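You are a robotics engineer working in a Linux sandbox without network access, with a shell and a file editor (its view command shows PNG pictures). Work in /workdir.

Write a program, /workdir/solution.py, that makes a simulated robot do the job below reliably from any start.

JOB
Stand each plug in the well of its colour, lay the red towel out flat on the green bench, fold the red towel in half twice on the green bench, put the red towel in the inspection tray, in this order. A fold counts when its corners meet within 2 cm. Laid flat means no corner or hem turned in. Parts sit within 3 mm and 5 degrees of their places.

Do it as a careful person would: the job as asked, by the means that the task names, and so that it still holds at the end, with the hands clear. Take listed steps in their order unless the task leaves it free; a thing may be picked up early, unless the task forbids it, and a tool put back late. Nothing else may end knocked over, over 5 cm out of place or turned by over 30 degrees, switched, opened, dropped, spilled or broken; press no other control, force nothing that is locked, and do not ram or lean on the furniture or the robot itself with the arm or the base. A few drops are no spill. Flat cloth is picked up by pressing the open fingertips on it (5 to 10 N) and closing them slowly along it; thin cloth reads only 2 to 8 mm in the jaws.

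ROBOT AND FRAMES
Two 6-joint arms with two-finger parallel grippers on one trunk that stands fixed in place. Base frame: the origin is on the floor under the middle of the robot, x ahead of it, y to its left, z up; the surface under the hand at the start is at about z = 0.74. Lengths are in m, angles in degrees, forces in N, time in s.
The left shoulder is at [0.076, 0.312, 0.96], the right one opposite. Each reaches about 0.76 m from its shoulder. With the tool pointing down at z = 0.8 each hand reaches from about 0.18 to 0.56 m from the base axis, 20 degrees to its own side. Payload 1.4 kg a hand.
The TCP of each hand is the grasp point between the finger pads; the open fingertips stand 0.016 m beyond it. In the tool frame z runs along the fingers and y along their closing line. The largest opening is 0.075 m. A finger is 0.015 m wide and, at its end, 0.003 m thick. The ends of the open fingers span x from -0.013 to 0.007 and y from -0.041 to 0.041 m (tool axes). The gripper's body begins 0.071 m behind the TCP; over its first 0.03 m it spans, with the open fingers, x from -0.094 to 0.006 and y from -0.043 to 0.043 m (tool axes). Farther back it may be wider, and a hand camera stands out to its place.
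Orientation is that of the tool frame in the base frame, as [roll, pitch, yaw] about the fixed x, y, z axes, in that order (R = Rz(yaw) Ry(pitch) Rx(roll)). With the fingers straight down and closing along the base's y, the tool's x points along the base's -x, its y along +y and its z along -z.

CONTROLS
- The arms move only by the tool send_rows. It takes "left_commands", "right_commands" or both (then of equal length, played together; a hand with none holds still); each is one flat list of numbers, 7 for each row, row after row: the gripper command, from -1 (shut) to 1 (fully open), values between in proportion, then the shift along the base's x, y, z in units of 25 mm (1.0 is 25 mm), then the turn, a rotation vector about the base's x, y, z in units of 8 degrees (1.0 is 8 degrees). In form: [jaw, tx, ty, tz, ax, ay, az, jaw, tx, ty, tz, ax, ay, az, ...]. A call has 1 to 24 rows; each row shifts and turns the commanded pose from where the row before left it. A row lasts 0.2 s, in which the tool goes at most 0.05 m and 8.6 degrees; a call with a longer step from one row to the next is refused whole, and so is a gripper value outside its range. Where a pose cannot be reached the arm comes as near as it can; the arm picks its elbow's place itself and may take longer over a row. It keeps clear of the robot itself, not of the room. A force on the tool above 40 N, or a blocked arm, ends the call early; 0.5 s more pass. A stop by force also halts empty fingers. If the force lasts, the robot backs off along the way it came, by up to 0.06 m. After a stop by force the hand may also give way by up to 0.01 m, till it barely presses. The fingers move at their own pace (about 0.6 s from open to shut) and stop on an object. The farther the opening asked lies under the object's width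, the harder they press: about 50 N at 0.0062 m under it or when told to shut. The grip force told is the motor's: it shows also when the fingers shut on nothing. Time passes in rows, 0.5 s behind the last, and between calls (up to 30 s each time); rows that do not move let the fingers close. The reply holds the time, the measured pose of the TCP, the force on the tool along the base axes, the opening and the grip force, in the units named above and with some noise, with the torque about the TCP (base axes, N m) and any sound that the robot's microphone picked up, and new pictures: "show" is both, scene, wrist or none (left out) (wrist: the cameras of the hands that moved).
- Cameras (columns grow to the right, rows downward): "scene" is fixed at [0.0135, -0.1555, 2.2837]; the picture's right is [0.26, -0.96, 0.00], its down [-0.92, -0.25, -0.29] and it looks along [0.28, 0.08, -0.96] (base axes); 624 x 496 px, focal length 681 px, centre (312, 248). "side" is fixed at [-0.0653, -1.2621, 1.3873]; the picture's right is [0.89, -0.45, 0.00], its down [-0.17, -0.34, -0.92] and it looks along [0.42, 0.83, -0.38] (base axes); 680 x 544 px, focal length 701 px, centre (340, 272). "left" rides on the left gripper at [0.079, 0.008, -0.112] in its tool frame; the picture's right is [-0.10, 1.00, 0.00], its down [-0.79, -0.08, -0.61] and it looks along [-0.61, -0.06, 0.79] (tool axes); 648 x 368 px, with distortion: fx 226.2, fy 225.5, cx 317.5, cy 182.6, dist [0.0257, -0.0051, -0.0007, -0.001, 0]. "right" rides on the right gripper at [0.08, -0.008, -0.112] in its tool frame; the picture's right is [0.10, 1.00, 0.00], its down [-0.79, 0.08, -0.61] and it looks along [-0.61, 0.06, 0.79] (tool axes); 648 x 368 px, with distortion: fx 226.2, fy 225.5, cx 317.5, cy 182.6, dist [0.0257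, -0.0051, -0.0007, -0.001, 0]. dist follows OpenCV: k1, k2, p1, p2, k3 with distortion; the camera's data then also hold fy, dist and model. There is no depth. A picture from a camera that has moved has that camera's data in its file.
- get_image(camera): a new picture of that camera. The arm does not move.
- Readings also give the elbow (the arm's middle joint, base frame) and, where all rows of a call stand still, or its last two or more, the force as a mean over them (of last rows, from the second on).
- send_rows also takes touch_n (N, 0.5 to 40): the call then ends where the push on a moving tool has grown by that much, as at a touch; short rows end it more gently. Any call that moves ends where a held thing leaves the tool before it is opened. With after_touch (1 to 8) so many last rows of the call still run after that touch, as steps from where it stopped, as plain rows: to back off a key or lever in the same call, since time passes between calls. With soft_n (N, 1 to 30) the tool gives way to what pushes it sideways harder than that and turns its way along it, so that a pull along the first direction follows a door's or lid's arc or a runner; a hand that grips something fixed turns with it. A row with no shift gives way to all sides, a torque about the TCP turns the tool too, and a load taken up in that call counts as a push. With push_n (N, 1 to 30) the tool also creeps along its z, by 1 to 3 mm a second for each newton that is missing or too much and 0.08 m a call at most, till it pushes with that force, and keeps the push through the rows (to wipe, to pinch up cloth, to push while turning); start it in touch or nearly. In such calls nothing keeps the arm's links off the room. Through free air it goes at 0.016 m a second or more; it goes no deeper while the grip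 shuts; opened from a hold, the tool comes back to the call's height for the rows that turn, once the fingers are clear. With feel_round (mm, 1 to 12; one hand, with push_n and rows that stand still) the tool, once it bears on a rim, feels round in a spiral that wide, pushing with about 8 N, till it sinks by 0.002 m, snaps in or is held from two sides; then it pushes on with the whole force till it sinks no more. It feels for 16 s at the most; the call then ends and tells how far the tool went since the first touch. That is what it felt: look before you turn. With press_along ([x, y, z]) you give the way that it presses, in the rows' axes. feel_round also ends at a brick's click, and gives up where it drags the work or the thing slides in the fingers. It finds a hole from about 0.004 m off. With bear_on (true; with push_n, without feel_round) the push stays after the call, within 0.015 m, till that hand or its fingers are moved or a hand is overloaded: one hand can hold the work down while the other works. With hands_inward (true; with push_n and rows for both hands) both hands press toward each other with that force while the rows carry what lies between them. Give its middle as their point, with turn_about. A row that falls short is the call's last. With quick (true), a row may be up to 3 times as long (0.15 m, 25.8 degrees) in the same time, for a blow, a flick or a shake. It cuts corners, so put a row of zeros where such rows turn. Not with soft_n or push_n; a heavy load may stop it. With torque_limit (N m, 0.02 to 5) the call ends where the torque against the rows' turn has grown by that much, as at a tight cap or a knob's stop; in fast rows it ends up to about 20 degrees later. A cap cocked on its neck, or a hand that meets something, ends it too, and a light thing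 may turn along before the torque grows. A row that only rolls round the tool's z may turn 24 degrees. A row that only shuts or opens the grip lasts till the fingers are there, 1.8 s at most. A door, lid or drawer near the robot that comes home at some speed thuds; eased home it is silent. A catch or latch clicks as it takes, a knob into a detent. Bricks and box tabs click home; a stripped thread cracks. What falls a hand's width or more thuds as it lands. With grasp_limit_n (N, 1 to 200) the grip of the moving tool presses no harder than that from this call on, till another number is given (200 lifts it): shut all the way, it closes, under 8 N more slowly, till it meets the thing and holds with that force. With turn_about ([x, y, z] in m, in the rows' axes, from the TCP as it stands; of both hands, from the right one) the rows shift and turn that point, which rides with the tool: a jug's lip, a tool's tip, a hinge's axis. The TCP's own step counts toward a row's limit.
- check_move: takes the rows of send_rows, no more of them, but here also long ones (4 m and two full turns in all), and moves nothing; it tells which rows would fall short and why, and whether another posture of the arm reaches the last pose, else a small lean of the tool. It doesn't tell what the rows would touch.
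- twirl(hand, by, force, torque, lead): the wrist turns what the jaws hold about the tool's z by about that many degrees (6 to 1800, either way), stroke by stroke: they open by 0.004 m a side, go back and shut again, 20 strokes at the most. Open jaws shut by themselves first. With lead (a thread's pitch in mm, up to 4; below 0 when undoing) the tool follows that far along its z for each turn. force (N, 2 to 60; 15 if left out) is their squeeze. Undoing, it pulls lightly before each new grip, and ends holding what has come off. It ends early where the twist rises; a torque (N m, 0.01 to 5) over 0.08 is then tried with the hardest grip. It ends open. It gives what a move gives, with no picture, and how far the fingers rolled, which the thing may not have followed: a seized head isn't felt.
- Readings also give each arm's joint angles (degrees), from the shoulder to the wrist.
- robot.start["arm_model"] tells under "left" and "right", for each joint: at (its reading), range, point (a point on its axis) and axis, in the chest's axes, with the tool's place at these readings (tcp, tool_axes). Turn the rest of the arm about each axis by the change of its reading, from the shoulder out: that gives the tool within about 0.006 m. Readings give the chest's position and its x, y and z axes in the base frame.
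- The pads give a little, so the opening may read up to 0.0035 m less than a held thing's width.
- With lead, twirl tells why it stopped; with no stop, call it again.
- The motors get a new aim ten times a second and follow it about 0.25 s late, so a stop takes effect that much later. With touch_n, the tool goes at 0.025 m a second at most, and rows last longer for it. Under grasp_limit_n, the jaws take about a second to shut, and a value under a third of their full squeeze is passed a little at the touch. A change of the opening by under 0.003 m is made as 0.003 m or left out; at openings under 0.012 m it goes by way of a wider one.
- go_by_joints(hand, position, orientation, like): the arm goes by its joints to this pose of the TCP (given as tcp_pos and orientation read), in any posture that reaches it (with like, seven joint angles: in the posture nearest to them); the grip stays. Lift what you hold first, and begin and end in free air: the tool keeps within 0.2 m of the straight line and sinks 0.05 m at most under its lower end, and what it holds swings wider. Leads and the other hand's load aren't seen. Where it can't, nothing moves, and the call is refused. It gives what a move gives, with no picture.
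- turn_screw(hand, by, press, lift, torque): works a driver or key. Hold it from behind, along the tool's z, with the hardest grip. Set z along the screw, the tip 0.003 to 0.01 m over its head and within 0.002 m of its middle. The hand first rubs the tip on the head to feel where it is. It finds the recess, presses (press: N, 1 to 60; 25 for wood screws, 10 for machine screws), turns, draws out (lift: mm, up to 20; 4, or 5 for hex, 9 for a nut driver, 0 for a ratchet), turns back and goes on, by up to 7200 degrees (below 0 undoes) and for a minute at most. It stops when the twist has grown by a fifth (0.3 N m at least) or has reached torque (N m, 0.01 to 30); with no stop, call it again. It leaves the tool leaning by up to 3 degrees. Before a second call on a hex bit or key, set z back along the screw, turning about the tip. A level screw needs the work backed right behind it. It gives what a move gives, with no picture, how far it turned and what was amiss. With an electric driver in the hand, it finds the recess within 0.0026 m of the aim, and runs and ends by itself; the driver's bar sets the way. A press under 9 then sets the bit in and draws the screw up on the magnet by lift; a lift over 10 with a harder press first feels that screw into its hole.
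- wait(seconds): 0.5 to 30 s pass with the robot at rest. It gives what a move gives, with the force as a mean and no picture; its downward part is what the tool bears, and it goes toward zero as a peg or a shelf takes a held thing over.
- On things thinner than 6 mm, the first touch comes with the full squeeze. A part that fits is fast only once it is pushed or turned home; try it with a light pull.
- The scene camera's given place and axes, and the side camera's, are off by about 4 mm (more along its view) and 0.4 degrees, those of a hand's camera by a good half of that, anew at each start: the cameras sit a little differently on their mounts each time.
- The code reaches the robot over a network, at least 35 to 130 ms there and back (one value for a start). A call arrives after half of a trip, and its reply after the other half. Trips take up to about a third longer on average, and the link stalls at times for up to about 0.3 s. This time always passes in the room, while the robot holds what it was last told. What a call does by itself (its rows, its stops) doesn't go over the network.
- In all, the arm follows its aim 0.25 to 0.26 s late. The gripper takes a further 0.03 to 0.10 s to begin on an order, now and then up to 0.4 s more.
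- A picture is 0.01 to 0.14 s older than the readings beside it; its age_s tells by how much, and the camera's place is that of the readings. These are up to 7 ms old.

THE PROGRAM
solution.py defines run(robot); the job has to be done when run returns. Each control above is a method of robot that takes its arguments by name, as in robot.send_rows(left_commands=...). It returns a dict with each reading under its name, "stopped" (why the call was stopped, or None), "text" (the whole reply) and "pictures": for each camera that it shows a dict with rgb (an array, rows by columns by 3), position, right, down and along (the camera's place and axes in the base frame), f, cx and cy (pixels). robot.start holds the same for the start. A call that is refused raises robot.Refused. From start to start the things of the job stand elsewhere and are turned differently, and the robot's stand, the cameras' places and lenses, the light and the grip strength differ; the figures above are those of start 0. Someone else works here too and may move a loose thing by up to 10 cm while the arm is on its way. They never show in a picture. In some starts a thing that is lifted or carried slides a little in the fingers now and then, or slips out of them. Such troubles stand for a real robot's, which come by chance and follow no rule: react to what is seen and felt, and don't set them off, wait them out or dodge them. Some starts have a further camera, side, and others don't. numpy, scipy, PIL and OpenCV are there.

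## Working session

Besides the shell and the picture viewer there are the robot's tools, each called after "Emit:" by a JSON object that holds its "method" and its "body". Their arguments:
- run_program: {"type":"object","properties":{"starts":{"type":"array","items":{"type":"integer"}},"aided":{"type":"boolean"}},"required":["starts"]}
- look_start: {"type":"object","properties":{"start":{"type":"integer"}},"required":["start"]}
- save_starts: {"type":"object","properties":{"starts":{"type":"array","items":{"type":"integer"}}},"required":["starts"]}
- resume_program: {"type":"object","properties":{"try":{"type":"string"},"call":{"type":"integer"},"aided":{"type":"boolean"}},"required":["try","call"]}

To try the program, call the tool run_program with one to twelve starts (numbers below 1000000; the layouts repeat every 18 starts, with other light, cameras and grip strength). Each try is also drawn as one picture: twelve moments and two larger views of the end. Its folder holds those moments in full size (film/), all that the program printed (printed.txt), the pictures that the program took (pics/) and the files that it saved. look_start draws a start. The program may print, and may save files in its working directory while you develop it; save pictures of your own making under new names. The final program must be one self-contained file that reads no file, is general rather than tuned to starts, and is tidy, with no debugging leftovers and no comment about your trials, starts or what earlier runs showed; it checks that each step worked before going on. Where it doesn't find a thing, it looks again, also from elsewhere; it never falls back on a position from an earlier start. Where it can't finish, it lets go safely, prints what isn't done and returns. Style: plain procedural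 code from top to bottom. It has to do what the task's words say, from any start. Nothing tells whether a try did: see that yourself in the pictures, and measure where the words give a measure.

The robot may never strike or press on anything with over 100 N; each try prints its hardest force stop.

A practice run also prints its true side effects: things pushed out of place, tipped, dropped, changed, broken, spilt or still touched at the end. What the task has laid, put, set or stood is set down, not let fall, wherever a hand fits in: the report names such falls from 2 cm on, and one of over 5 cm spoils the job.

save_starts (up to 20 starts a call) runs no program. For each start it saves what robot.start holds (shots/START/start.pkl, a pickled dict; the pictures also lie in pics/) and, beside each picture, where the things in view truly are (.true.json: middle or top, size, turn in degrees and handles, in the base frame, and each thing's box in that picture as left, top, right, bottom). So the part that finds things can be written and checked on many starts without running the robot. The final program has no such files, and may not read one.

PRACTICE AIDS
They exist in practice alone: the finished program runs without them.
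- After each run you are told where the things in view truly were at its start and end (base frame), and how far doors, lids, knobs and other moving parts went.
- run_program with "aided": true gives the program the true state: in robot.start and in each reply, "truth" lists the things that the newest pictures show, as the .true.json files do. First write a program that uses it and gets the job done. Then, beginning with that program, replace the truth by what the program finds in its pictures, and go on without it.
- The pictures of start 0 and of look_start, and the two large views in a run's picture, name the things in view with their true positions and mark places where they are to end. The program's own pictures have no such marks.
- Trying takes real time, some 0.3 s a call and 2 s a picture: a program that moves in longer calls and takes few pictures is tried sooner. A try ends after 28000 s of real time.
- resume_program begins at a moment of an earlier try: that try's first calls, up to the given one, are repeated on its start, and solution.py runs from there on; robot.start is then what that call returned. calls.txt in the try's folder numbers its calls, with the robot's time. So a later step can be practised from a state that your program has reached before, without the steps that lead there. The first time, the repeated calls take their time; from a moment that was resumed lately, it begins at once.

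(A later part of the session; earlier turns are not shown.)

View /workdir/dev/a.png

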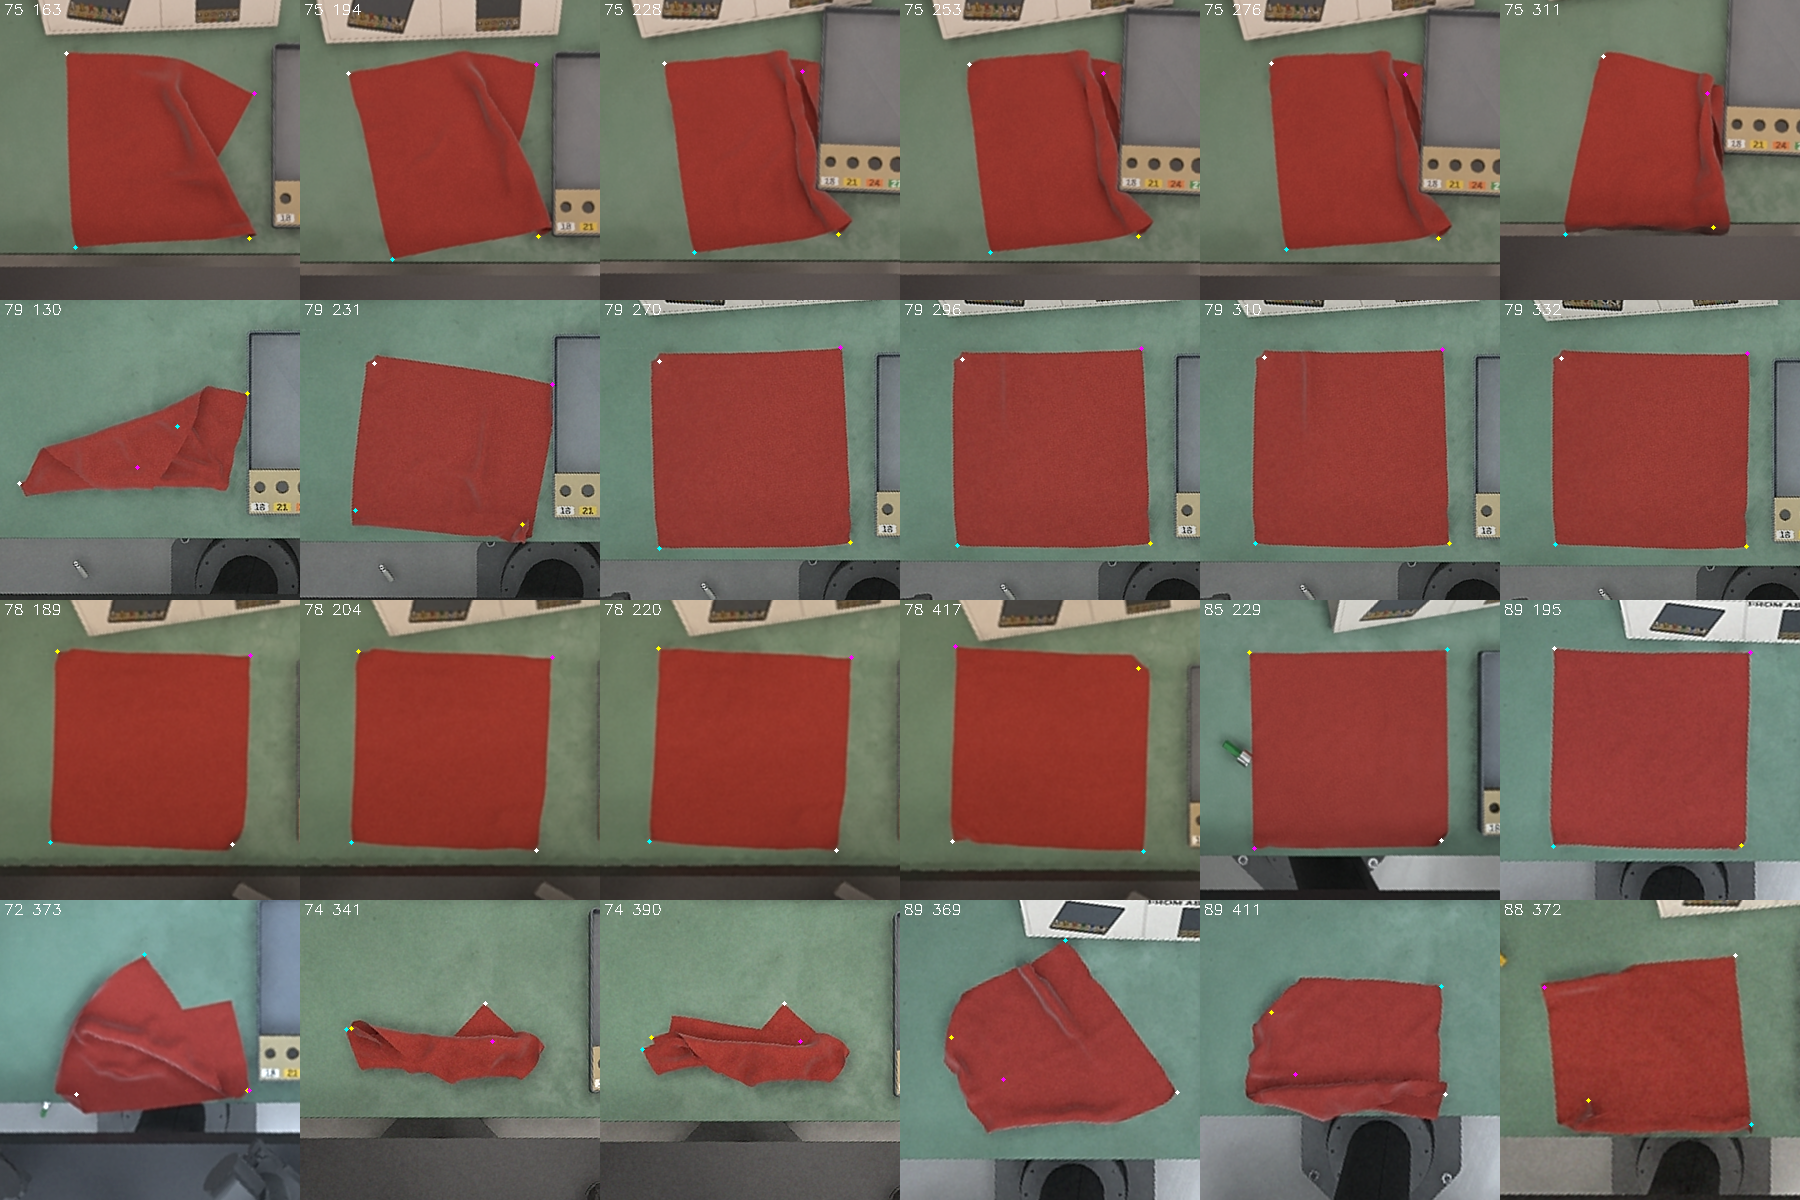

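```bash
cd /workdir && for s in 72 74 89 88 78; do echo "== $s"; awk '/AGAIN/{p=1} p' runs/112_start$s/notes.txt | grep -E "pinched|DRAG|BY HEM|TOWEL (dragged|hanging)|end |taut|moved None" | sed -E 's/pinched (left|right).* w ([0-9.]+) ([0-9.]+).*/\1 w\2/; s/TOWEL ([a-z]+).*gaps/\1/' | tr -s ' ' | tr '\n' ';' | cut -c1-1100; echo; done; echo; cat runs/112_*/notes.txt runs/072_*/notes.txt| grep -A1 FLAT | grep -B1 COMB | grep FLAT | sed -E 's/array|\(|\)//g' | tr -s ' ' | cut -c1-110; echo; for s in 72 73 74 75 77 78 79 81 85 86 88 89; do awk '/fold_once/{exit} /plugs/{p=1} p' runs/112_start$s/notes.txt | grep -E "pinched" | sed -E 's/.* w ([0-9.]+) .*/\1/' | tr '\n' ' '; echo; done
```

```text
== 72
[303] DRAG;[313] left w0.0022;[320] dragged [285. 291. 14. 7. 272. 278.];[320] end [-0.254 0.076 0. ] 0.3508 0.9832;[328] right w0.0022;[339] taut 8 0.3902 [5.124 5.534];[340] hanging [304. 302. 12. 4. 303. 300.];[356] left w0.0023;[363] taut 3 0.3056 [4.95 4.138];[364] hanging [289. 287. 282. 4. 289. 291.];[374] DRAG;[385] left w0.002;[392] dragged [305. 452. 276. 233. 41. 228.];[392] end [-0.26 -0.022 0. ] 0.4462 1.1592;[400] right w0.0018;[411] taut 8 0.4984 [4.39 4.59];[412] hanging [297. 496. 311. 304. 46. 320.];[428] left w0.0031;[436] taut 5 0.2985 [4.692 4.813];[437] hanging [340. 487. 322. 314. 419. 310.];

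== 74
[293] DRAG;[300] left w0.0022;[306] dragged [ 4. 314. 315. 315. 316. 16.];[306] end [-0.079 0.082 0. ] 0.3424 0.5834;[317] right w0.003;[329] taut 9 0.3919 [4.398 6.78 ];[330] hanging [ 4. 313. 335. 313. 335. 41.];[342] DRAG;[350] left w0.0025;[356] dragged [ 3. 309. 254. 309. 253. 81.];[356] end [-0.085 0.078 0. ] 0.3463 0.614;[366] right w0.0025;[378] taut 9 0.3895 [6.418 6.479];[379] hanging [ 4. 320. 314. 322. 315. 43.];[391] DRAG;[402] right w0.0018;[409] dragged [ 83. 13. 319. 81. 340. 309.];[409] end [-0.073 0.268 0. ] 0.3884 0.5501;[419] left w0.0022;[432] taut 10 0.449 [4.414 5.085];[433] hanging [211. 81. 319. 261. 449. 336.];

== 89
[318] DRAG;[328] left w0.0022;[335] dragged [252. 324. 31. 145. 252. 337.];[335] end [-0.136 0.06 0. ] 0.3537 2.1189;[345] right w0.0016;[357] taut 9 0.4078 [4.474 4.008];[358] hanging [297. 189. 321. 138. 463. 331.];[370] BY HEM;[379] left w0.002;[390] right w0.002;[401] taut 8 0.3782 [5.095 4.522];[402] hanging [321. 304. 306. 137. 452. 340.];[412] DRAG;[422] left w0.0023;[428] dragged [257. 329. 114. 94. 193. 283.];[428] end [-0.109 0.054 0. ] 0.3651 1.9748;[439] right w0.0018;

== 88
[295] DRAG;[306] left w0.002;[313] dragged [ 75. 252. 228. 232. 185. 92.];[313] end [-0.09 0.072 0. ] 0.3507 2.5488;[324] right w0.0018;[338] taut 11 0.4156 [4.913 5.679];[339] hanging [330. 418. 338. 255. 232. 102.];[355] left w0.0022;[362] taut 3 0.3068 [5.534 5.966];[363] hanging [278. 483. 342. 329. 419. 339.];[424] left w0.0025;[424] right w0.0025;

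== 78
[319] DRAG;[329] left w0.0018;[334] dragged [314. 261. 95. 54. 221. 168.];[334] end [-0.241 0.062 0. ] 0.3605 1.2837;[344] right w0.0018;[356] taut 9 0.4103 [4.097 5.195];[357] hanging [313. 262. 320. 68. 170. 202.];[373] left w0.0027;[378] taut 2 0.2538 [5.102 4.498];[379] hanging [331. 449. 262. 279. 383. 305.];[427] left w0.0738;[437] right w0.0738;


[153] FLAT 0.832 [1.613, 8.509, 4.59 , 4.751], [20.587, 11.769, 10.499, 5.918, 1.464, -0.009]
[152] FLAT 0.834 [ 5.25 , 6.98 , 4.373, -2.467], [16.498, 14.038, 8.685, 7.71 , 4.014, -0.825]
[164] FLAT 0.792 [ 32.35 , 42.866, -71.968, -16.04 ], [ 44.548, 14.926, 12.218, 9.803, 9.745, -22.724]
[195] FLAT 0.803 [ 28.644, 29.785, -57.445, -16.862], [ 35.254, 17.849, 14.615, 11.392, 7.204, -16.696]
[277] FLAT 0.737 [ 48.725, 48.053, -70.544, -32.005], [ 45.686, 16.785, 16.386, 15.416, 15.397, -29.026]
[146] FLAT 0.882 [10.282, 3.59 , 6.366, 5.554], [14.655, 7.903, 6.851, 3.617, 1.514, 0.269]
[153] FLAT 0.749 [ 6.048, -25.533, 50.367, 12.287], [26.459, 21.289, 14.462, 12.798, 3.801, -6.571]
[389] FLAT 0.809 [21.722, 19.396, 28.797, 10.359], [14.612, 12.547, 10.533, 9.314, 5.709, 1.837]
[232] FLAT 0.813 [ 7.931, 9.271, 13.331, 16.095], [17.571, 12.421, 9.513, 8.684, 5.971, 1.013]
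[147] FLAT 0.784 [ 3.263, 5.206, -1.122, 4.894], [21.607, 20.33 , 10.567, 10.466, 1.815, 0.504]
[196] FLAT 0.866 [7.45 , 3.159, 4.245, 2.523], [16.918, 8.589, 8.321, 4.528, 0.881, 0.586]
[146] FLAT 0.807 [ 8.085, 5.358, -5.1 , 7.223], [20.234, 12.678, 10.187, 9.204, 6.429, 0.121]
[373] FLAT 0.821 [10.249, 1.521, 15.828, 8.951], [22.817, 9.527, 8.049, 7.815, 2.151, 2.028]
[160] FLAT 0.899 [4.937, 6.419, 6.89 , 0.845], [10.273, 8.102, 5.222, 4.86 , 1.225, 0.898]
[164] FLAT 0.921 [12.323, 1.261, 14.196, 2.124], [13.515, 11.071, 4.904, -2.539, -2.8 , -3.499]
[177] FLAT 0.899 [4.314, 3.857, 8.301, 5.817], [9.401, 7.898, 5.414, 4.655, 2.062, 1.03 ]
[165] FLAT 0.872 [7.85 , 5.459, 4.021, 6.432], [14.947, 7.652, 6.923, 4.854, 2.088, 1.294]
[165] FLAT 0.85 [2.625, 5.452, 7.708, 5.107], [19.851, 8.372, 6.418, 6.26 , 4.56 , -0.991]
[159] FLAT 0.707 [-33.019, 30.281, 32.254, 15.303], [31.201, 22.412, 12.781, 12.551, 7.682, 1.802]
[157] FLAT 0.902 [ 5.441, 2.489, 11.816, 4.248], [8.65 , 8.395, 5.314, 4.341, 1.552, 0.984]
[180] FLAT 0.829 [-0.441, -0.198, 6.366, 6.51 ], [18.822, 11.079, 9.38 , 7.743, 4.851, 0.097]
[149] FLAT 0.867 [1.857, 1.161, 3.841, 4.221], [13.155, 12.123, 6.744, 6.616, 1.127, 1.028]
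[150] FLAT 0.887 [6.608, 0.846, 6.968, 4.694], [11.168, 8.518, 6.209, 5.199, 2.328, 1.123]
[181] FLAT 0.854 [3.944, 4.598, 7.249, 2.491], [16.308, 9.675, 9.27 , 5.288, 2.866, 0.732]
[156] FLAT 0.893 [5.413, 1.369, 9.021, 6.337], [10.849, 8.564, 5.589, 4.988, 1.677, 0.438]

0.0016 0.0023 0.0022 
0.002 0.0016 0.0 0.002 
0.0015 0.0018 0.002 
0.0029 0.0019 0.0 0.0025 0.0023 0.0025 0.0021 0.0021 0.0015 0.0023 0.0025 
0.0024 0.0016 0.0016 
0.0018 0.0018 0.0021 0.0741 0.0741 
0.0025 0.0015 0.0025 0.0015 0.0021 0.0021 0.0745 0.0735 0.0741 
0.0018 0.0022 0.0018 
0.0013 0.0021 0.0019 0.0021 0.0 0.0017 0.0741 
0.0008 0.0036 0.0016 0.0 0.0016 
0.0022 0.0018 0.0018 
0.0016 0.0016 0.002 0.0736 
```

```bash
cd /workdir && wc -l src/*.py && cat src/76_fold.py
```

```text
    77 src/00_head.py
   136 src/10_geometry.py
   102 src/20_arm.py
   207 src/30_views.py
   225 src/40_motion.py
   199 src/50_calibrate.py
   181 src/55_handles.py
   121 src/60_plugs.py
   295 src/62_plug_moves.py
   220 src/70_cloth_moves.py
   152 src/72_outline.py
   193 src/74_spread.py
   177 src/75_slide.py
   228 src/76_fold.py
    49 src/90_run.py
  2562 total


# ---------------------------------------------------------------- folding the towel and putting it away

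PLEAT_OPENING, PLEAT_SQUEEZE = 0.0425, 25
ONE_LAYER, TWO_LAYERS = (0.0012, 0.02), (0.0029, 0.0055)
RIDGE = Record(lift=0.055, pull=0.010, inset=0.028, push=8.0, shift=-0.001, start=0.10, aside=0.02, stroke=0.04, upright=0.0)
EDGE_OPENING, EDGE_INSET = 0.056, 0.014


def pleat_holds(job, around, hand, point, closing, opening, dip=0.0):
    """Ways to pinch up a pleat across a line through a point, with all leans that will do."""
    spot = Record(point=point, closing=heading(closing), opening=opening, cost=0.0)
    holds = [hold for lean in (0, 12, 22, 30, 38, 46, 54) for hold in pinch_holds(job, around, hand, [spot], [lean])]
    return [Record(**{**vars(hold), "axes": dipped(hold.axes, closing, dip)}) for hold in holds]


def hold_pose(hold):
    return ground_place(hold.point, hold.axes), hold.axes


def carry_keys(holds, way, stops, tilt, slack):
    """Keys that lift a pleat to the first stop's height, turn it square to a way, and lead its middle through the stops.
    The fingers tilt to point back along the way. Two hands leave some slack between them."""
    turned = rotation(EZ * wrapped(2 * (heading(way) - holds[0].closing)) / 2)
    tips = [hold_pose(hold)[0] + TIP * hold.axes[:, 2] for hold in holds]
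    middle, keys = np.mean(tips, 0), {}
    for hold, point in zip(holds, tips):
        aside = at_height(point - middle - slack / 2 * unit(point - middle), 0.0)
        keys[hold.hand] = [(at_height(middle + aside, height), hold.axes) for height in (0.04, stops[0][2])]
        keys[hold.hand] += [(stop + turned @ aside, rotation(np.cross(EZ, way) * tilt) @ turned @ hold.axes) for stop in stops]
    return keys


def best_carry(job, choices, way, stops, tilt, slack=0.0):
    """The best plan to lead a pleat through stops, from choices of holds for one hand or for both; or None."""
    plans = []
    for holds in choices:
        keys = carry_keys(holds, way, stops, tilt, slack)
        strain = sum(ramp(reach(job, hand, point - TIP * axes[:, 2], axes), 6, -30) for hand in keys for point, axes in keys[hand][1::2])
        balls = [arm_balls(job, hold.hand, motor_joints(job, hold.hand, *hold_pose(hold)), hold.opening) for hold in holds]
        gap = arm_gap(*balls) if len(balls) == 2 else 1.0
        if gap > 0.008:
            plans.append(Record(cost=sum(hold.cost for hold in holds) + 6 * strain + 4 * ramp(gap, 0.025, 0.008),
                                holds=holds, way=way, keys=keys, starts={hold.hand: hold_pose(hold) for hold in holds}))
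    for plan in sorted(plans, key=lambda plan: plan.cost)[:40]:
        plan.paths = tip_paths(job, plan.keys, plan.starts)
        if plan.paths:
            return plan
    return None


def take_pleats(job, poses, widths, push=FIRM_PUSH, squeeze=PLEAT_SQUEEZE, creep=np.zeros(3)):
    """Pinch up pleats at these poses. True if the jaws read between two widths; else a pleat lacks a layer or has jammed,
    and they are smoothed out again."""
    creeps, opening = dict.fromkeys(poses, creep), job.arms[next(iter(poses))].opening
    press(job, poses, push)
    rub(job, creeps, 0.0, squeeze, push)
    side_shot(job, True); towel_truth(job, "pleat"); [hand_view(job, hand) for hand in poses if DEV.wrist]  #DEV
    if all(widths[0] < job.reply[hand + "_grip_width"] < widths[1] for hand in poses):
        return True
    rub(job, creeps, opening, push=push)
    return False


def carry(job, plan):
    """Lift the pleats that the hands hold and lead them along a plan's paths. They rest before they go down."""
    hands, across = list(plan.paths), np.cross(EZ, direction(plan.holds[0].closing))
    offsets = {hand: (pose(job, hand)[0] - plan.starts[hand][0]) @ across * across for hand in hands}
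    heights = np.array([place[2] + TIP * axes[2, 2] for place, axes in plan.paths[hands[0]]])
    tops = np.flatnonzero((heights[:-1] > heights.max() - 0.002) & (np.diff(heights) < -0.002)) + 1
    for part, rest in zip(map(slice, [0, *tops], [*tops, None]), [5] * len(tops) + [1]):
        pursue(job, {hand: [(place + offsets[hand], axes) for place, axes in plan.paths[hand][part]] for hand in hands}, speed=0.08, rest=rest)
        [state(job, hand, "  carried", tip(job, hand), np.degrees(np.arcsin(pose(job, hand)[1][:, 2] @ plan.way))) for hand in hands]  #DEV
        side_shot(job, True); towel_truth(job, "carried")  #DEV


def release(job, hands, way, opening=0.016, back=0.02):
    """Open the jaws on a pleat that was laid down along a way, and draw the fingers off it."""
    set_jaws(job, hands, opening, rows=2)
    ends = {hand: pose(job, hand) for hand in hands}
    move(job, {hand: [(place + back * way + up * EZ, axes) for up in (0.6 * back, 0.07)] for hand, (place, axes) in ends.items()}, speed=0.06)


def stroke(job, hand, start, by):
    """Stroke the top layer of the towel with shut fingers, beside the other hand."""
    other = arm_balls(job, other_hand(hand), read_joints(job, other_hand(hand)), 0.004)

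    def merit(axes):
        gaps = [room(job, hand, motor_joints(job, hand, ground_place(start + step, axes), axes), 0.004, other) for step in (0.06 * EZ, 0 * by, by)]
        return min(*gaps, 0.04) - 0.02 * axes[2, 2]

    ends = [eased(job, hand, *upright(job, hand, start + by, yaw)) for yaw in np.radians(range(-150, 91, 20))]
    axes = max((axes for _, axes in filter(None, ends)), key=merit, default=None)
    if axes is None:
        raise Trouble("the towel cannot be stroked where it lies")
    note("STROKE", start, merit(axes), np.degrees(tool_yaw(axes)), np.degrees(np.arccos(-axes[2, 2])))  #DEV
    job.arms[hand].opening, place = 0.004, ground_place(start, axes)
    travel(job, hand, place + 0.05 * EZ, axes, height=0.06, beside=True)
    press(job, {hand: (place, axes)}, LIGHT_PUSH)
    state(job, hand, "  stroke", tip(job, hand))  #DEV
    move(job, {hand: [(pose(job, hand)[0] + by, axes)]}, speed=0.04, push_n=LIGHT_PUSH, press_along=[0, 0, -1])
    state(job, hand, "  stroked", tip(job, hand))  #DEV
    go_vertically(job, hand, 0.07)


def fold_sides(towel, folds):
    """The two sides whose middles the next fold joins, the left one first."""
    sides = sides_of(towel)
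    first = 1 if folds == 0 or sides[1].span + sides[3].span > sides[0].span + sides[2].span else 0
    return sorted(sides[first::2], key=lambda side: side.inward[1])


def plan_fold(job, towel, folds):
    """Both hands lift the towel by the line of the fold, so that it hangs in half, and lay it down toward the robot."""
    around, sides = surroundings(job), fold_sides(towel, folds)
    ahead = unit(np.cross(sides[0].tip - sides[1].tip, EZ))
    points = [side.tip + inset * side.inward + (RIDGE.shift if folds else 0.002) * ahead
              for side, inset in zip(sides, (EDGE_INSET, RIDGE.inset if folds else EDGE_INSET))]
    choices = list(itertools.product(*(pleat_holds(job, around, hand, point, ahead, PLEAT_OPENING) for hand, point in zip(HANDS, points))))
    for hold in {id(pair[1]): pair[1] for pair in choices}.values(): hold.cost += folds * RIDGE.upright * (1 + hold.axes[2, 2])  #DEV
    end = np.array([max(between_arms(job)[0] + 0.255, -0.29), towel_home(job)[1], 0.0])
    depth, run = (TOWEL_SIDE - PLEAT_OPENING) / 2 + 0.006, min(lay_lane(job, TOWEL_SIDE)[0][0] - end[0], 0.32)
    ways = ([at_height(end + to_go * EX, height) for to_go, height in
             ((run - less, depth + 0.03), (run - less, depth + 0.001), (0.135, depth - 0.018), (0.035, 0.022), (0.0, 0.012))] for less in (0.0, 0.04, 0.08))
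    plan = next(filter(None, (best_carry(job, choices, -EX, stops, np.radians(46), 0.003) for stops in ways)), None)
    note("FOLD", folds, plan and (plan.cost, [(h.point, round(np.degrees(wrapped(h.yaw))), round(np.degrees(np.arccos(min(1, -h.axes[2, 2]))))) for h in plan.holds]))  #DEV
    return plan


def plan_turn(job, towel):
    """Plan to turn the half towel so that its long sides lie to the left and the right, with the hems at the right."""
    ends = fold_sides(towel, 0)
    points = {hand: end.tip + 0.06 * end.inward for hand, end in zip(HANDS, ends)}
    square, middle = wrapped(np.pi / 2 - heading(ends[0].tip - ends[1].tip)), (ends[0].tip + ends[1].tip) / 2
    plans = (plan_slide(job, points, middle, [(towel_home(job) + 0.008 * EX, square - turn)]) for turn in np.radians([90, 75, 60]))
    return next(filter(None, plans), None)


def plan_tray(job, towel):
    """One hand takes the edge that faces the tray, and draws the towel in over the rim."""
    side, way = sides_of(towel)[1], rotation(EZ * job.rack[2]) @ -EY
    end = in_rack(job.rack, [TRAY_AHEAD, 0.0, 0.0]) + ((towel.middle - side.tip) @ side.inward - 0.026) * way
    stops = [at_height(end - back * way, z) for back, z in ((0.22, 0.08), (0.10, 0.08), (0.03, 0.045), (0.0, 0.028), (0.0, 0.018))]
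    around, point = surroundings(job), side.tip + EDGE_INSET * side.inward
    choices = [[hold] for hand in HANDS for hold in pleat_holds(job, around, hand, point, side.inward, EDGE_OPENING, 0.08)]
    return best_carry(job, choices, way, stops, np.radians(30))


def is_in_tray(job, towel):
    local = (towel.outline - in_rack(job.rack, [TRAY_AHEAD, 0.0, 0.0])) @ rotation(EZ * job.rack[2])
    return np.abs(local).max() < TRAY_HALF + 0.004


def begin(job, towel, plan):
    """Bring the hands above the holds of a plan. Returns the poses to press at; None if the towel has moved."""
    if plan is None:
        raise Trouble("the hands cannot take the towel where it lies")
    return approach(job, towel, plan.starts, plan.holds[0].opening)


def fold_once(job, towel):
    plan = plan_fold(job, towel, 0)
    poses = begin(job, towel, plan)
    if not (poses and take_pleats(job, poses, ONE_LAYER)):
        return False
    carry(job, plan)
    release(job, HANDS, plan.way)
    return True


def turn_half(job, towel):
    return slide(job, towel, plan_turn(job, towel))


def fold_again(job, towel):
    """At the hems the fingers would gather the top layer alone. So the left hand first lifts the closed edge, which makes
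    both layers arch. At the end it strokes the top layer taut, while the right hand still holds the fold."""
    plan = plan_fold(job, towel, 1)
    poses = begin(job, towel, plan)
    if not (poses and take_pleats(job, {"left": poses["left"]}, ONE_LAYER)):
        return False
    (left, left_axes), (right, right_axes) = poses["left"], poses["right"]
    across = unit(plan.holds[1].point - plan.holds[0].point)
    for more in (0.0, 0.02, 0.04):
        move(job, {"left": [(left + (RIDGE.lift + more) * EZ + (RIDGE.pull + more / 3) * across, left_axes)]}, speed=0.06, rest=1)
        if take_pleats(job, {"right": (right - more / 2 * across, right_axes)}, TWO_LAYERS, RIDGE.push):
            break
        rise(job, ["right"], 0.03)
    else:
        return False
    carry(job, plan)
    release(job, ["left"], plan.way)
    stroke(job, "left", at_height(tip(job, "right"), 0.004) - RIDGE.start * plan.way - RIDGE.aside * EY, -RIDGE.stroke * plan.way)
    release(job, ["right"], plan.way)
    return True


def draw_into_tray(job, towel):
    plan = plan_tray(job, towel)
    poses = begin(job, towel, plan)
    if not (poses and take_pleats(job, poses, (0.0028, 0.03), squeeze=FULL_SQUEEZE, creep=0.5 * direction(plan.holds[0].closing))):
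        return False
    carry(job, plan)
    release(job, list(poses), plan.way, 0.034, 0.035)
    return True


def fold_and_put_away(job):
    """From flat, go through the steps for as long as the towel keeps the shape that it should have. True if it ends in the tray."""
    for folds, step in ((0, fold_once), (1, turn_half), (1, fold_again), (2, draw_into_tray)):
        if step.__name__ in DEV.skip: continue  #DEV
        for _ in range(4):
            towel = find_towel(job)
            checkpoint(job, step.__name__)  #DEV
            if folds and not has_shape(towel, folds):
                return False
            done = step(job, towel)
            let_go(job)
            if done:
                break
        else:
            return False
    towel = find_towel(job)
    checkpoint(job, "end")  #DEV
    note("IN TRAY", is_in_tray(job, towel), (towel.middle - in_rack(job.rack, [TRAY_AHEAD, 0.0, 0.0])) * 1000)  #DEV
    has_shape(towel, 2)  #DEV
    return is_in_tray(job, towel) and fills_rectangle(towel) and towel.area > 0.8 * TOWEL_SIDE ** 2 / 4
```

```bash
cd /workdir && cat src/75_slide.py src/90_run.py
```

```text
# ---------------------------------------------------------------- sliding the towel along the bench

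def approach(job, towel, poses, opening):
    """Bring hands above these poses and look. Returns the poses less the arms' drift; None if the towel has moved."""
    middle, found = np.mean([place for place, _ in poses.values()], 0), {}
    for hand, (place, axes) in poses.items():
        job.arms[hand].opening = opening
        apart = unit(place - middle) * max(0.11 - length(place - middle), 0)
        travel(job, hand, place + apart + 0.06 * EZ, axes, beside=bool(found), rest=1)
        view = hand_view(job, hand)
        if not shows_towel(view, towel):
            return None
        found[hand] = place - at_height(drift(job, hand, view), 0.0), axes
    return found


def on_floor(place, axes, floor=0.0):
    """This pose, raised or lowered until the lowest part of the sliding fingertips is at the floor's height."""
    lowest = min(axes[2] @ [x, side * SLIDE_OPENING / 2, TIP] for x in (-0.010, 0.006) for side in (-1, 1))
    return at_height(place, floor - lowest), axes


def plan_slide(job, points, anchor, stops, stretch=0.0):
    """Plan for hands to press on points of the towel and slide it, so that an anchor on it goes through stops;
    each is a place and the turn since the start. The hands may also draw apart. None if that cannot be done."""
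    stops = np.array([np.r_[place[:2], turn] for place, turn in [(anchor, 0.0)] + stops])
    steps = np.vstack([stops[:1]] + [np.linspace(a, b, 2 + int(abs(b[2] - a[2]) / 0.25))[1:] for a, b in zip(stops, stops[1:])])
    choices = {hand: [] for hand in points}
    for hand, yaw in itertools.product(points, np.radians([0, 30, -30, 60, -60, 90, -90])):
        offset = at_height(points[hand] - anchor, 0.0)
        keys = [(at_height(step, 0.004) + rotation(EZ * step[2]) @ (offset + apart * unit(offset)), tool_axes(yaw + step[2]))
                for step, apart in zip(steps, np.linspace(0, stretch / 2, len(steps)))]
        poses = list(itertools.takewhile(bool, (eased(job, hand, *key) for key in keys)))
        leans = np.arccos(np.minimum([-axes[2, 2] for _, axes in poses], 1))
        if len(poses) == len(keys) and leans.max() < 0.9:
            choices[hand].append(Record(cost=abs(yaw) + 3 * leans.mean() + 3 * np.ptp(leans), keys=keys, start=poses[0]))
    for ways in sorted(itertools.product(*choices.values()), key=lambda ways: sum(way.cost for way in ways))[:8]:
        starts = {hand: way.start for hand, way in zip(points, ways)}
        paths = tip_paths(job, {hand: way.keys for hand, way in zip(points, ways)}, starts)
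        if paths:
            return Record(cost=sum(way.cost for way in ways), starts=starts, paths=paths)
    return None


def glide(job, plan, poses):
    """Lead hands that were pressed down at these poses along the paths of a plan."""
    floors = {hand: pose(job, hand)[0][2] - poses[hand][0][2] for hand in poses}
    note("slide", plan.cost, floors)  #DEV
    done = move(job, {hand: [on_floor(*step, floors[hand]) for step in plan.paths[hand]] for hand in poses},
                speed=0.06, push_n=LIGHT_PUSH, press_along=[0, 0, -1])
    [state(job, hand, "slid") for hand in poses]  #DEV
    return done


def slide(job, towel, plan):
    """Carry out a plan to slide the towel; the hands stay on it. True if that was done."""
    poses = plan and approach(job, towel, {hand: on_floor(*start) for hand, start in plan.starts.items()}, SLIDE_OPENING)
    if not poses:
        return False
    press(job, poses, LIGHT_PUSH)
    return glide(job, plan, poses)


def towel_home(job):
    """Where the middle of the towel lies best while it is flat."""
    return lay_lane(job, TOWEL_SIDE)[1] + 0.16 * EX


def plan_comb(job, towel):
    """Plans to draw the towel's near side over the edge of the bench, and to pull it home by its far side."""
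    near, _, far, _ = sides_of(towel)
    over = np.clip(TOWEL_SIDE + 0.015 - length(far.tip - near.tip), 0.05, 0.075)
    lane, square = lay_lane(job, TOWEL_SIDE)[1], -heading(near.inward)
    middle = near.tip + (lane[0] + BENCH_HALF[0] + over) * near.inward
    aside = np.cross(EZ, near.inward) * (near.span / 2 - 0.06)
    end = np.array([lane[0], np.clip(near.tip[1], lane[1] - 0.04, lane[1] + 0.04), 0.0])
    out = plan_slide(job, {"left": middle + aside, "right": middle - aside}, middle, [(end + 0.06 * EX, square), (end, square)])
    middle = end + rotation(EZ * square) @ (far.tip + 0.045 * far.inward - middle)
    aside = rotation(EZ * square) @ np.cross(far.inward, EZ) * (far.span / 2 - 0.06)
    home = towel_home(job) + (TOWEL_SIDE / 2 - 0.045) * EX, np.pi / 2 - heading(aside)
    return out, out and plan_slide(job, {"left": middle + aside, "right": middle - aside}, middle, [home], 0.008)


def comb(job, towel):
    """Let the near side hang over the edge of the bench, where whatever is turned in falls open, and pull it back.
    One hand always presses on the towel, so that it cannot slide off."""
    out, back = plan_comb(job, towel)
    if not back:
        return False
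    note("COMB")  #DEV
    if slide(job, towel, out):
        poses = {hand: on_floor(*start) for hand, start in back.starts.items()}
        for hand, (place, axes) in poses.items():
            go_vertically(job, hand, 0.05)
            move(job, {hand: [(place + 0.05 * EZ, axes)]})
            press(job, {hand: (place, axes)}, LIGHT_PUSH)
        glide(job, back, poses)
    return True


def iron(job, towel):
    """Open each corner that is turned in: one finger pins the towel while the other strokes outward over it."""
    holds, around = [], surroundings(job)
    for corner in four_corners(towel):
        point = corner.meeting + np.clip(2 * corner.missing + 0.015, 0.05, 0.13) * corner.inward
        spots = [Record(point=point, closing=heading(corner.inward) + turn, opening=0.014, cost=(turn / 0.3) ** 2) for turn in (0, -0.4, 0.4)]
        if corner.missing > CORNER_MISSING:
            holds += sorted((hold for hand in HANDS for hold in pinch_holds(job, around, hand, spots)), key=lambda hold: hold.cost)[:1]
    for hold in holds:
        note("IRON", hold.hand, hold.point, hold.cost)  #DEV
        inward = direction(hold.closing)
        axes = dipped(hold.axes, inward, -0.03)
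        poses = approach(job, towel, {hold.hand: (ground_place(hold.point, axes), axes)}, hold.opening)
        if not poses:
            break
        press(job, poses, FIRM_PUSH)
        rub(job, {hold.hand: 0.5 * inward}, FULL_OPEN - 0.001)
    return bool(holds)


def stretch(job, towel):
    """Pull out the ridges between the two corners that they bring nearest together."""
    for pair in corner_pairs(towel):
        ends = sorted((corner.meeting + 0.06 * corner.inward for corner in pair.corners), key=lambda end: -end[1])
        middle = np.mean(ends, 0)
        plan = pair.short > SPAN_SHORT and plan_slide(job, dict(zip(HANDS, ends)), middle, [(middle, 0.0)], 0.02 + 0.5 * pair.short)
        if plan:
            note("STRETCH", pair.short, ends)  #DEV
            slide(job, towel, plan)
            return True
    return False


def smooth(job, towel, done):
    """Do the next step that a towel needs which lies open but for a strip, corners or ridges, and add it to those done.
    False if none is left to try."""
    if towel.area < 0.7 * TOWEL_SIDE ** 2 or not fills_rectangle(towel):
        return False
    near, right, far, left = (TOWEL_SIDE - side.span for side in sides_of(towel))
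    steps = [] if max(near, far) > 0.07 else [comb] if max(left, right) > 0.022 else [iron, stretch, comb]
    for step in steps + ([stretch] if comb in done and max(left, right) < 0.04 else []):
        if done.count(step) < 2 + (step is stretch) and step(job, towel):
            done.append(step)
            return True
    return False


def plan_hem_lay(job, towel):
    plans = [(hem, plan_hem(job, towel, hem)) for hem in hems(towel)[:4] if hem.cost < 6]
    return min(((2 * hem.cost + 0.3 * plan.cost, plan) for hem, plan in plans if plan), key=lambda pair: pair[0], default=(0, None))[1]


def flatten(job):
    """Lay the towel out and smooth it, until it is seen to lie flat where it can be folded."""
    done, hem_lays = [], 0
    for _ in range(50):
        towel = find_towel(job)
        checkpoint(job, "s%d" % DEV.calls)  #DEV
        if is_flat(towel, 1 + 0.1 * len(done)) and plan_fold(job, towel, 0):
            return
        try:
            if not smooth(job, towel, done):
                plan = plan_hem_lay(job, towel) if hem_lays < 3 and towel.area > 0.55 * TOWEL_SIDE ** 2 else None
                done, hem_lays = [], hem_lays + 1 if plan else 0
                note("BY HEM" if plan else "DRAG")  #DEV
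                if plan:
                    take_and_lay(job, plan)
                else:
                    lay_by_ends(job, towel)
            let_go(job)
        except (Slipped, Trouble) as trouble:
            print("Starting again with the towel:", trouble)
            note("SLIPPED", repr(trouble))  #DEV
            set_down(job)
    raise Trouble("the towel would not lie flat")


# ---------------------------------------------------------------- the whole job

def unseen_plugs(job):
    """The colours of the plugs that no close look shows in their wells."""
    unseen = list(COLOURS)
    for point in itertools.islice(viewpoints(job, in_rack(job.rack, WELLS_MIDDLE)), 4):
        travel(job, point.hand, point.place, point.axes, rest=1)
        view = hand_view(job, point.hand)
        unseen = [colour for colour in unseen if not shows_seated(job, view, colour)]
        if not unseen:
            break
    return unseen


def do_towel(job):
    """Flatten the towel, fold it and put it away; begin again from flat whenever a step has spoilt it."""
    for _ in range(8):
        flatten(job)
        try:
            if fold_and_put_away(job):
                return
            print("The towel is not as it should be; starting again from flat.")
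        except (Slipped, Trouble) as trouble:
            print("Starting again with the towel:", trouble)
            set_down(job)
        note("AGAIN")  #DEV
    raise Trouble("the towel is not folded and in the tray")


def run(robot):
    robot = Spy(robot)  #DEV
    job, undone = new_job(robot), ["plugs in their wells", "towel flattened, folded twice and in the tray"]
    try:
        survey(job)
        for hand in HANDS:
            calibrate(job, hand)
        checkpoint(job, "cal")  #DEV
        seat_plugs(job)
        checkpoint(job, "plugs")  #DEV
        undone = undone[1:]
        do_towel(job)
        undone = ["%s plug in its well" % colour for colour in unseen_plugs(job)]
        look_at_bench(job)
    except (Trouble, Slipped, robot.Refused) as trouble:
        print("Stopped:", trouble)
        let_go(job)
    print("Not done: " + "; ".join(undone) if undone else "The job is done.")
```

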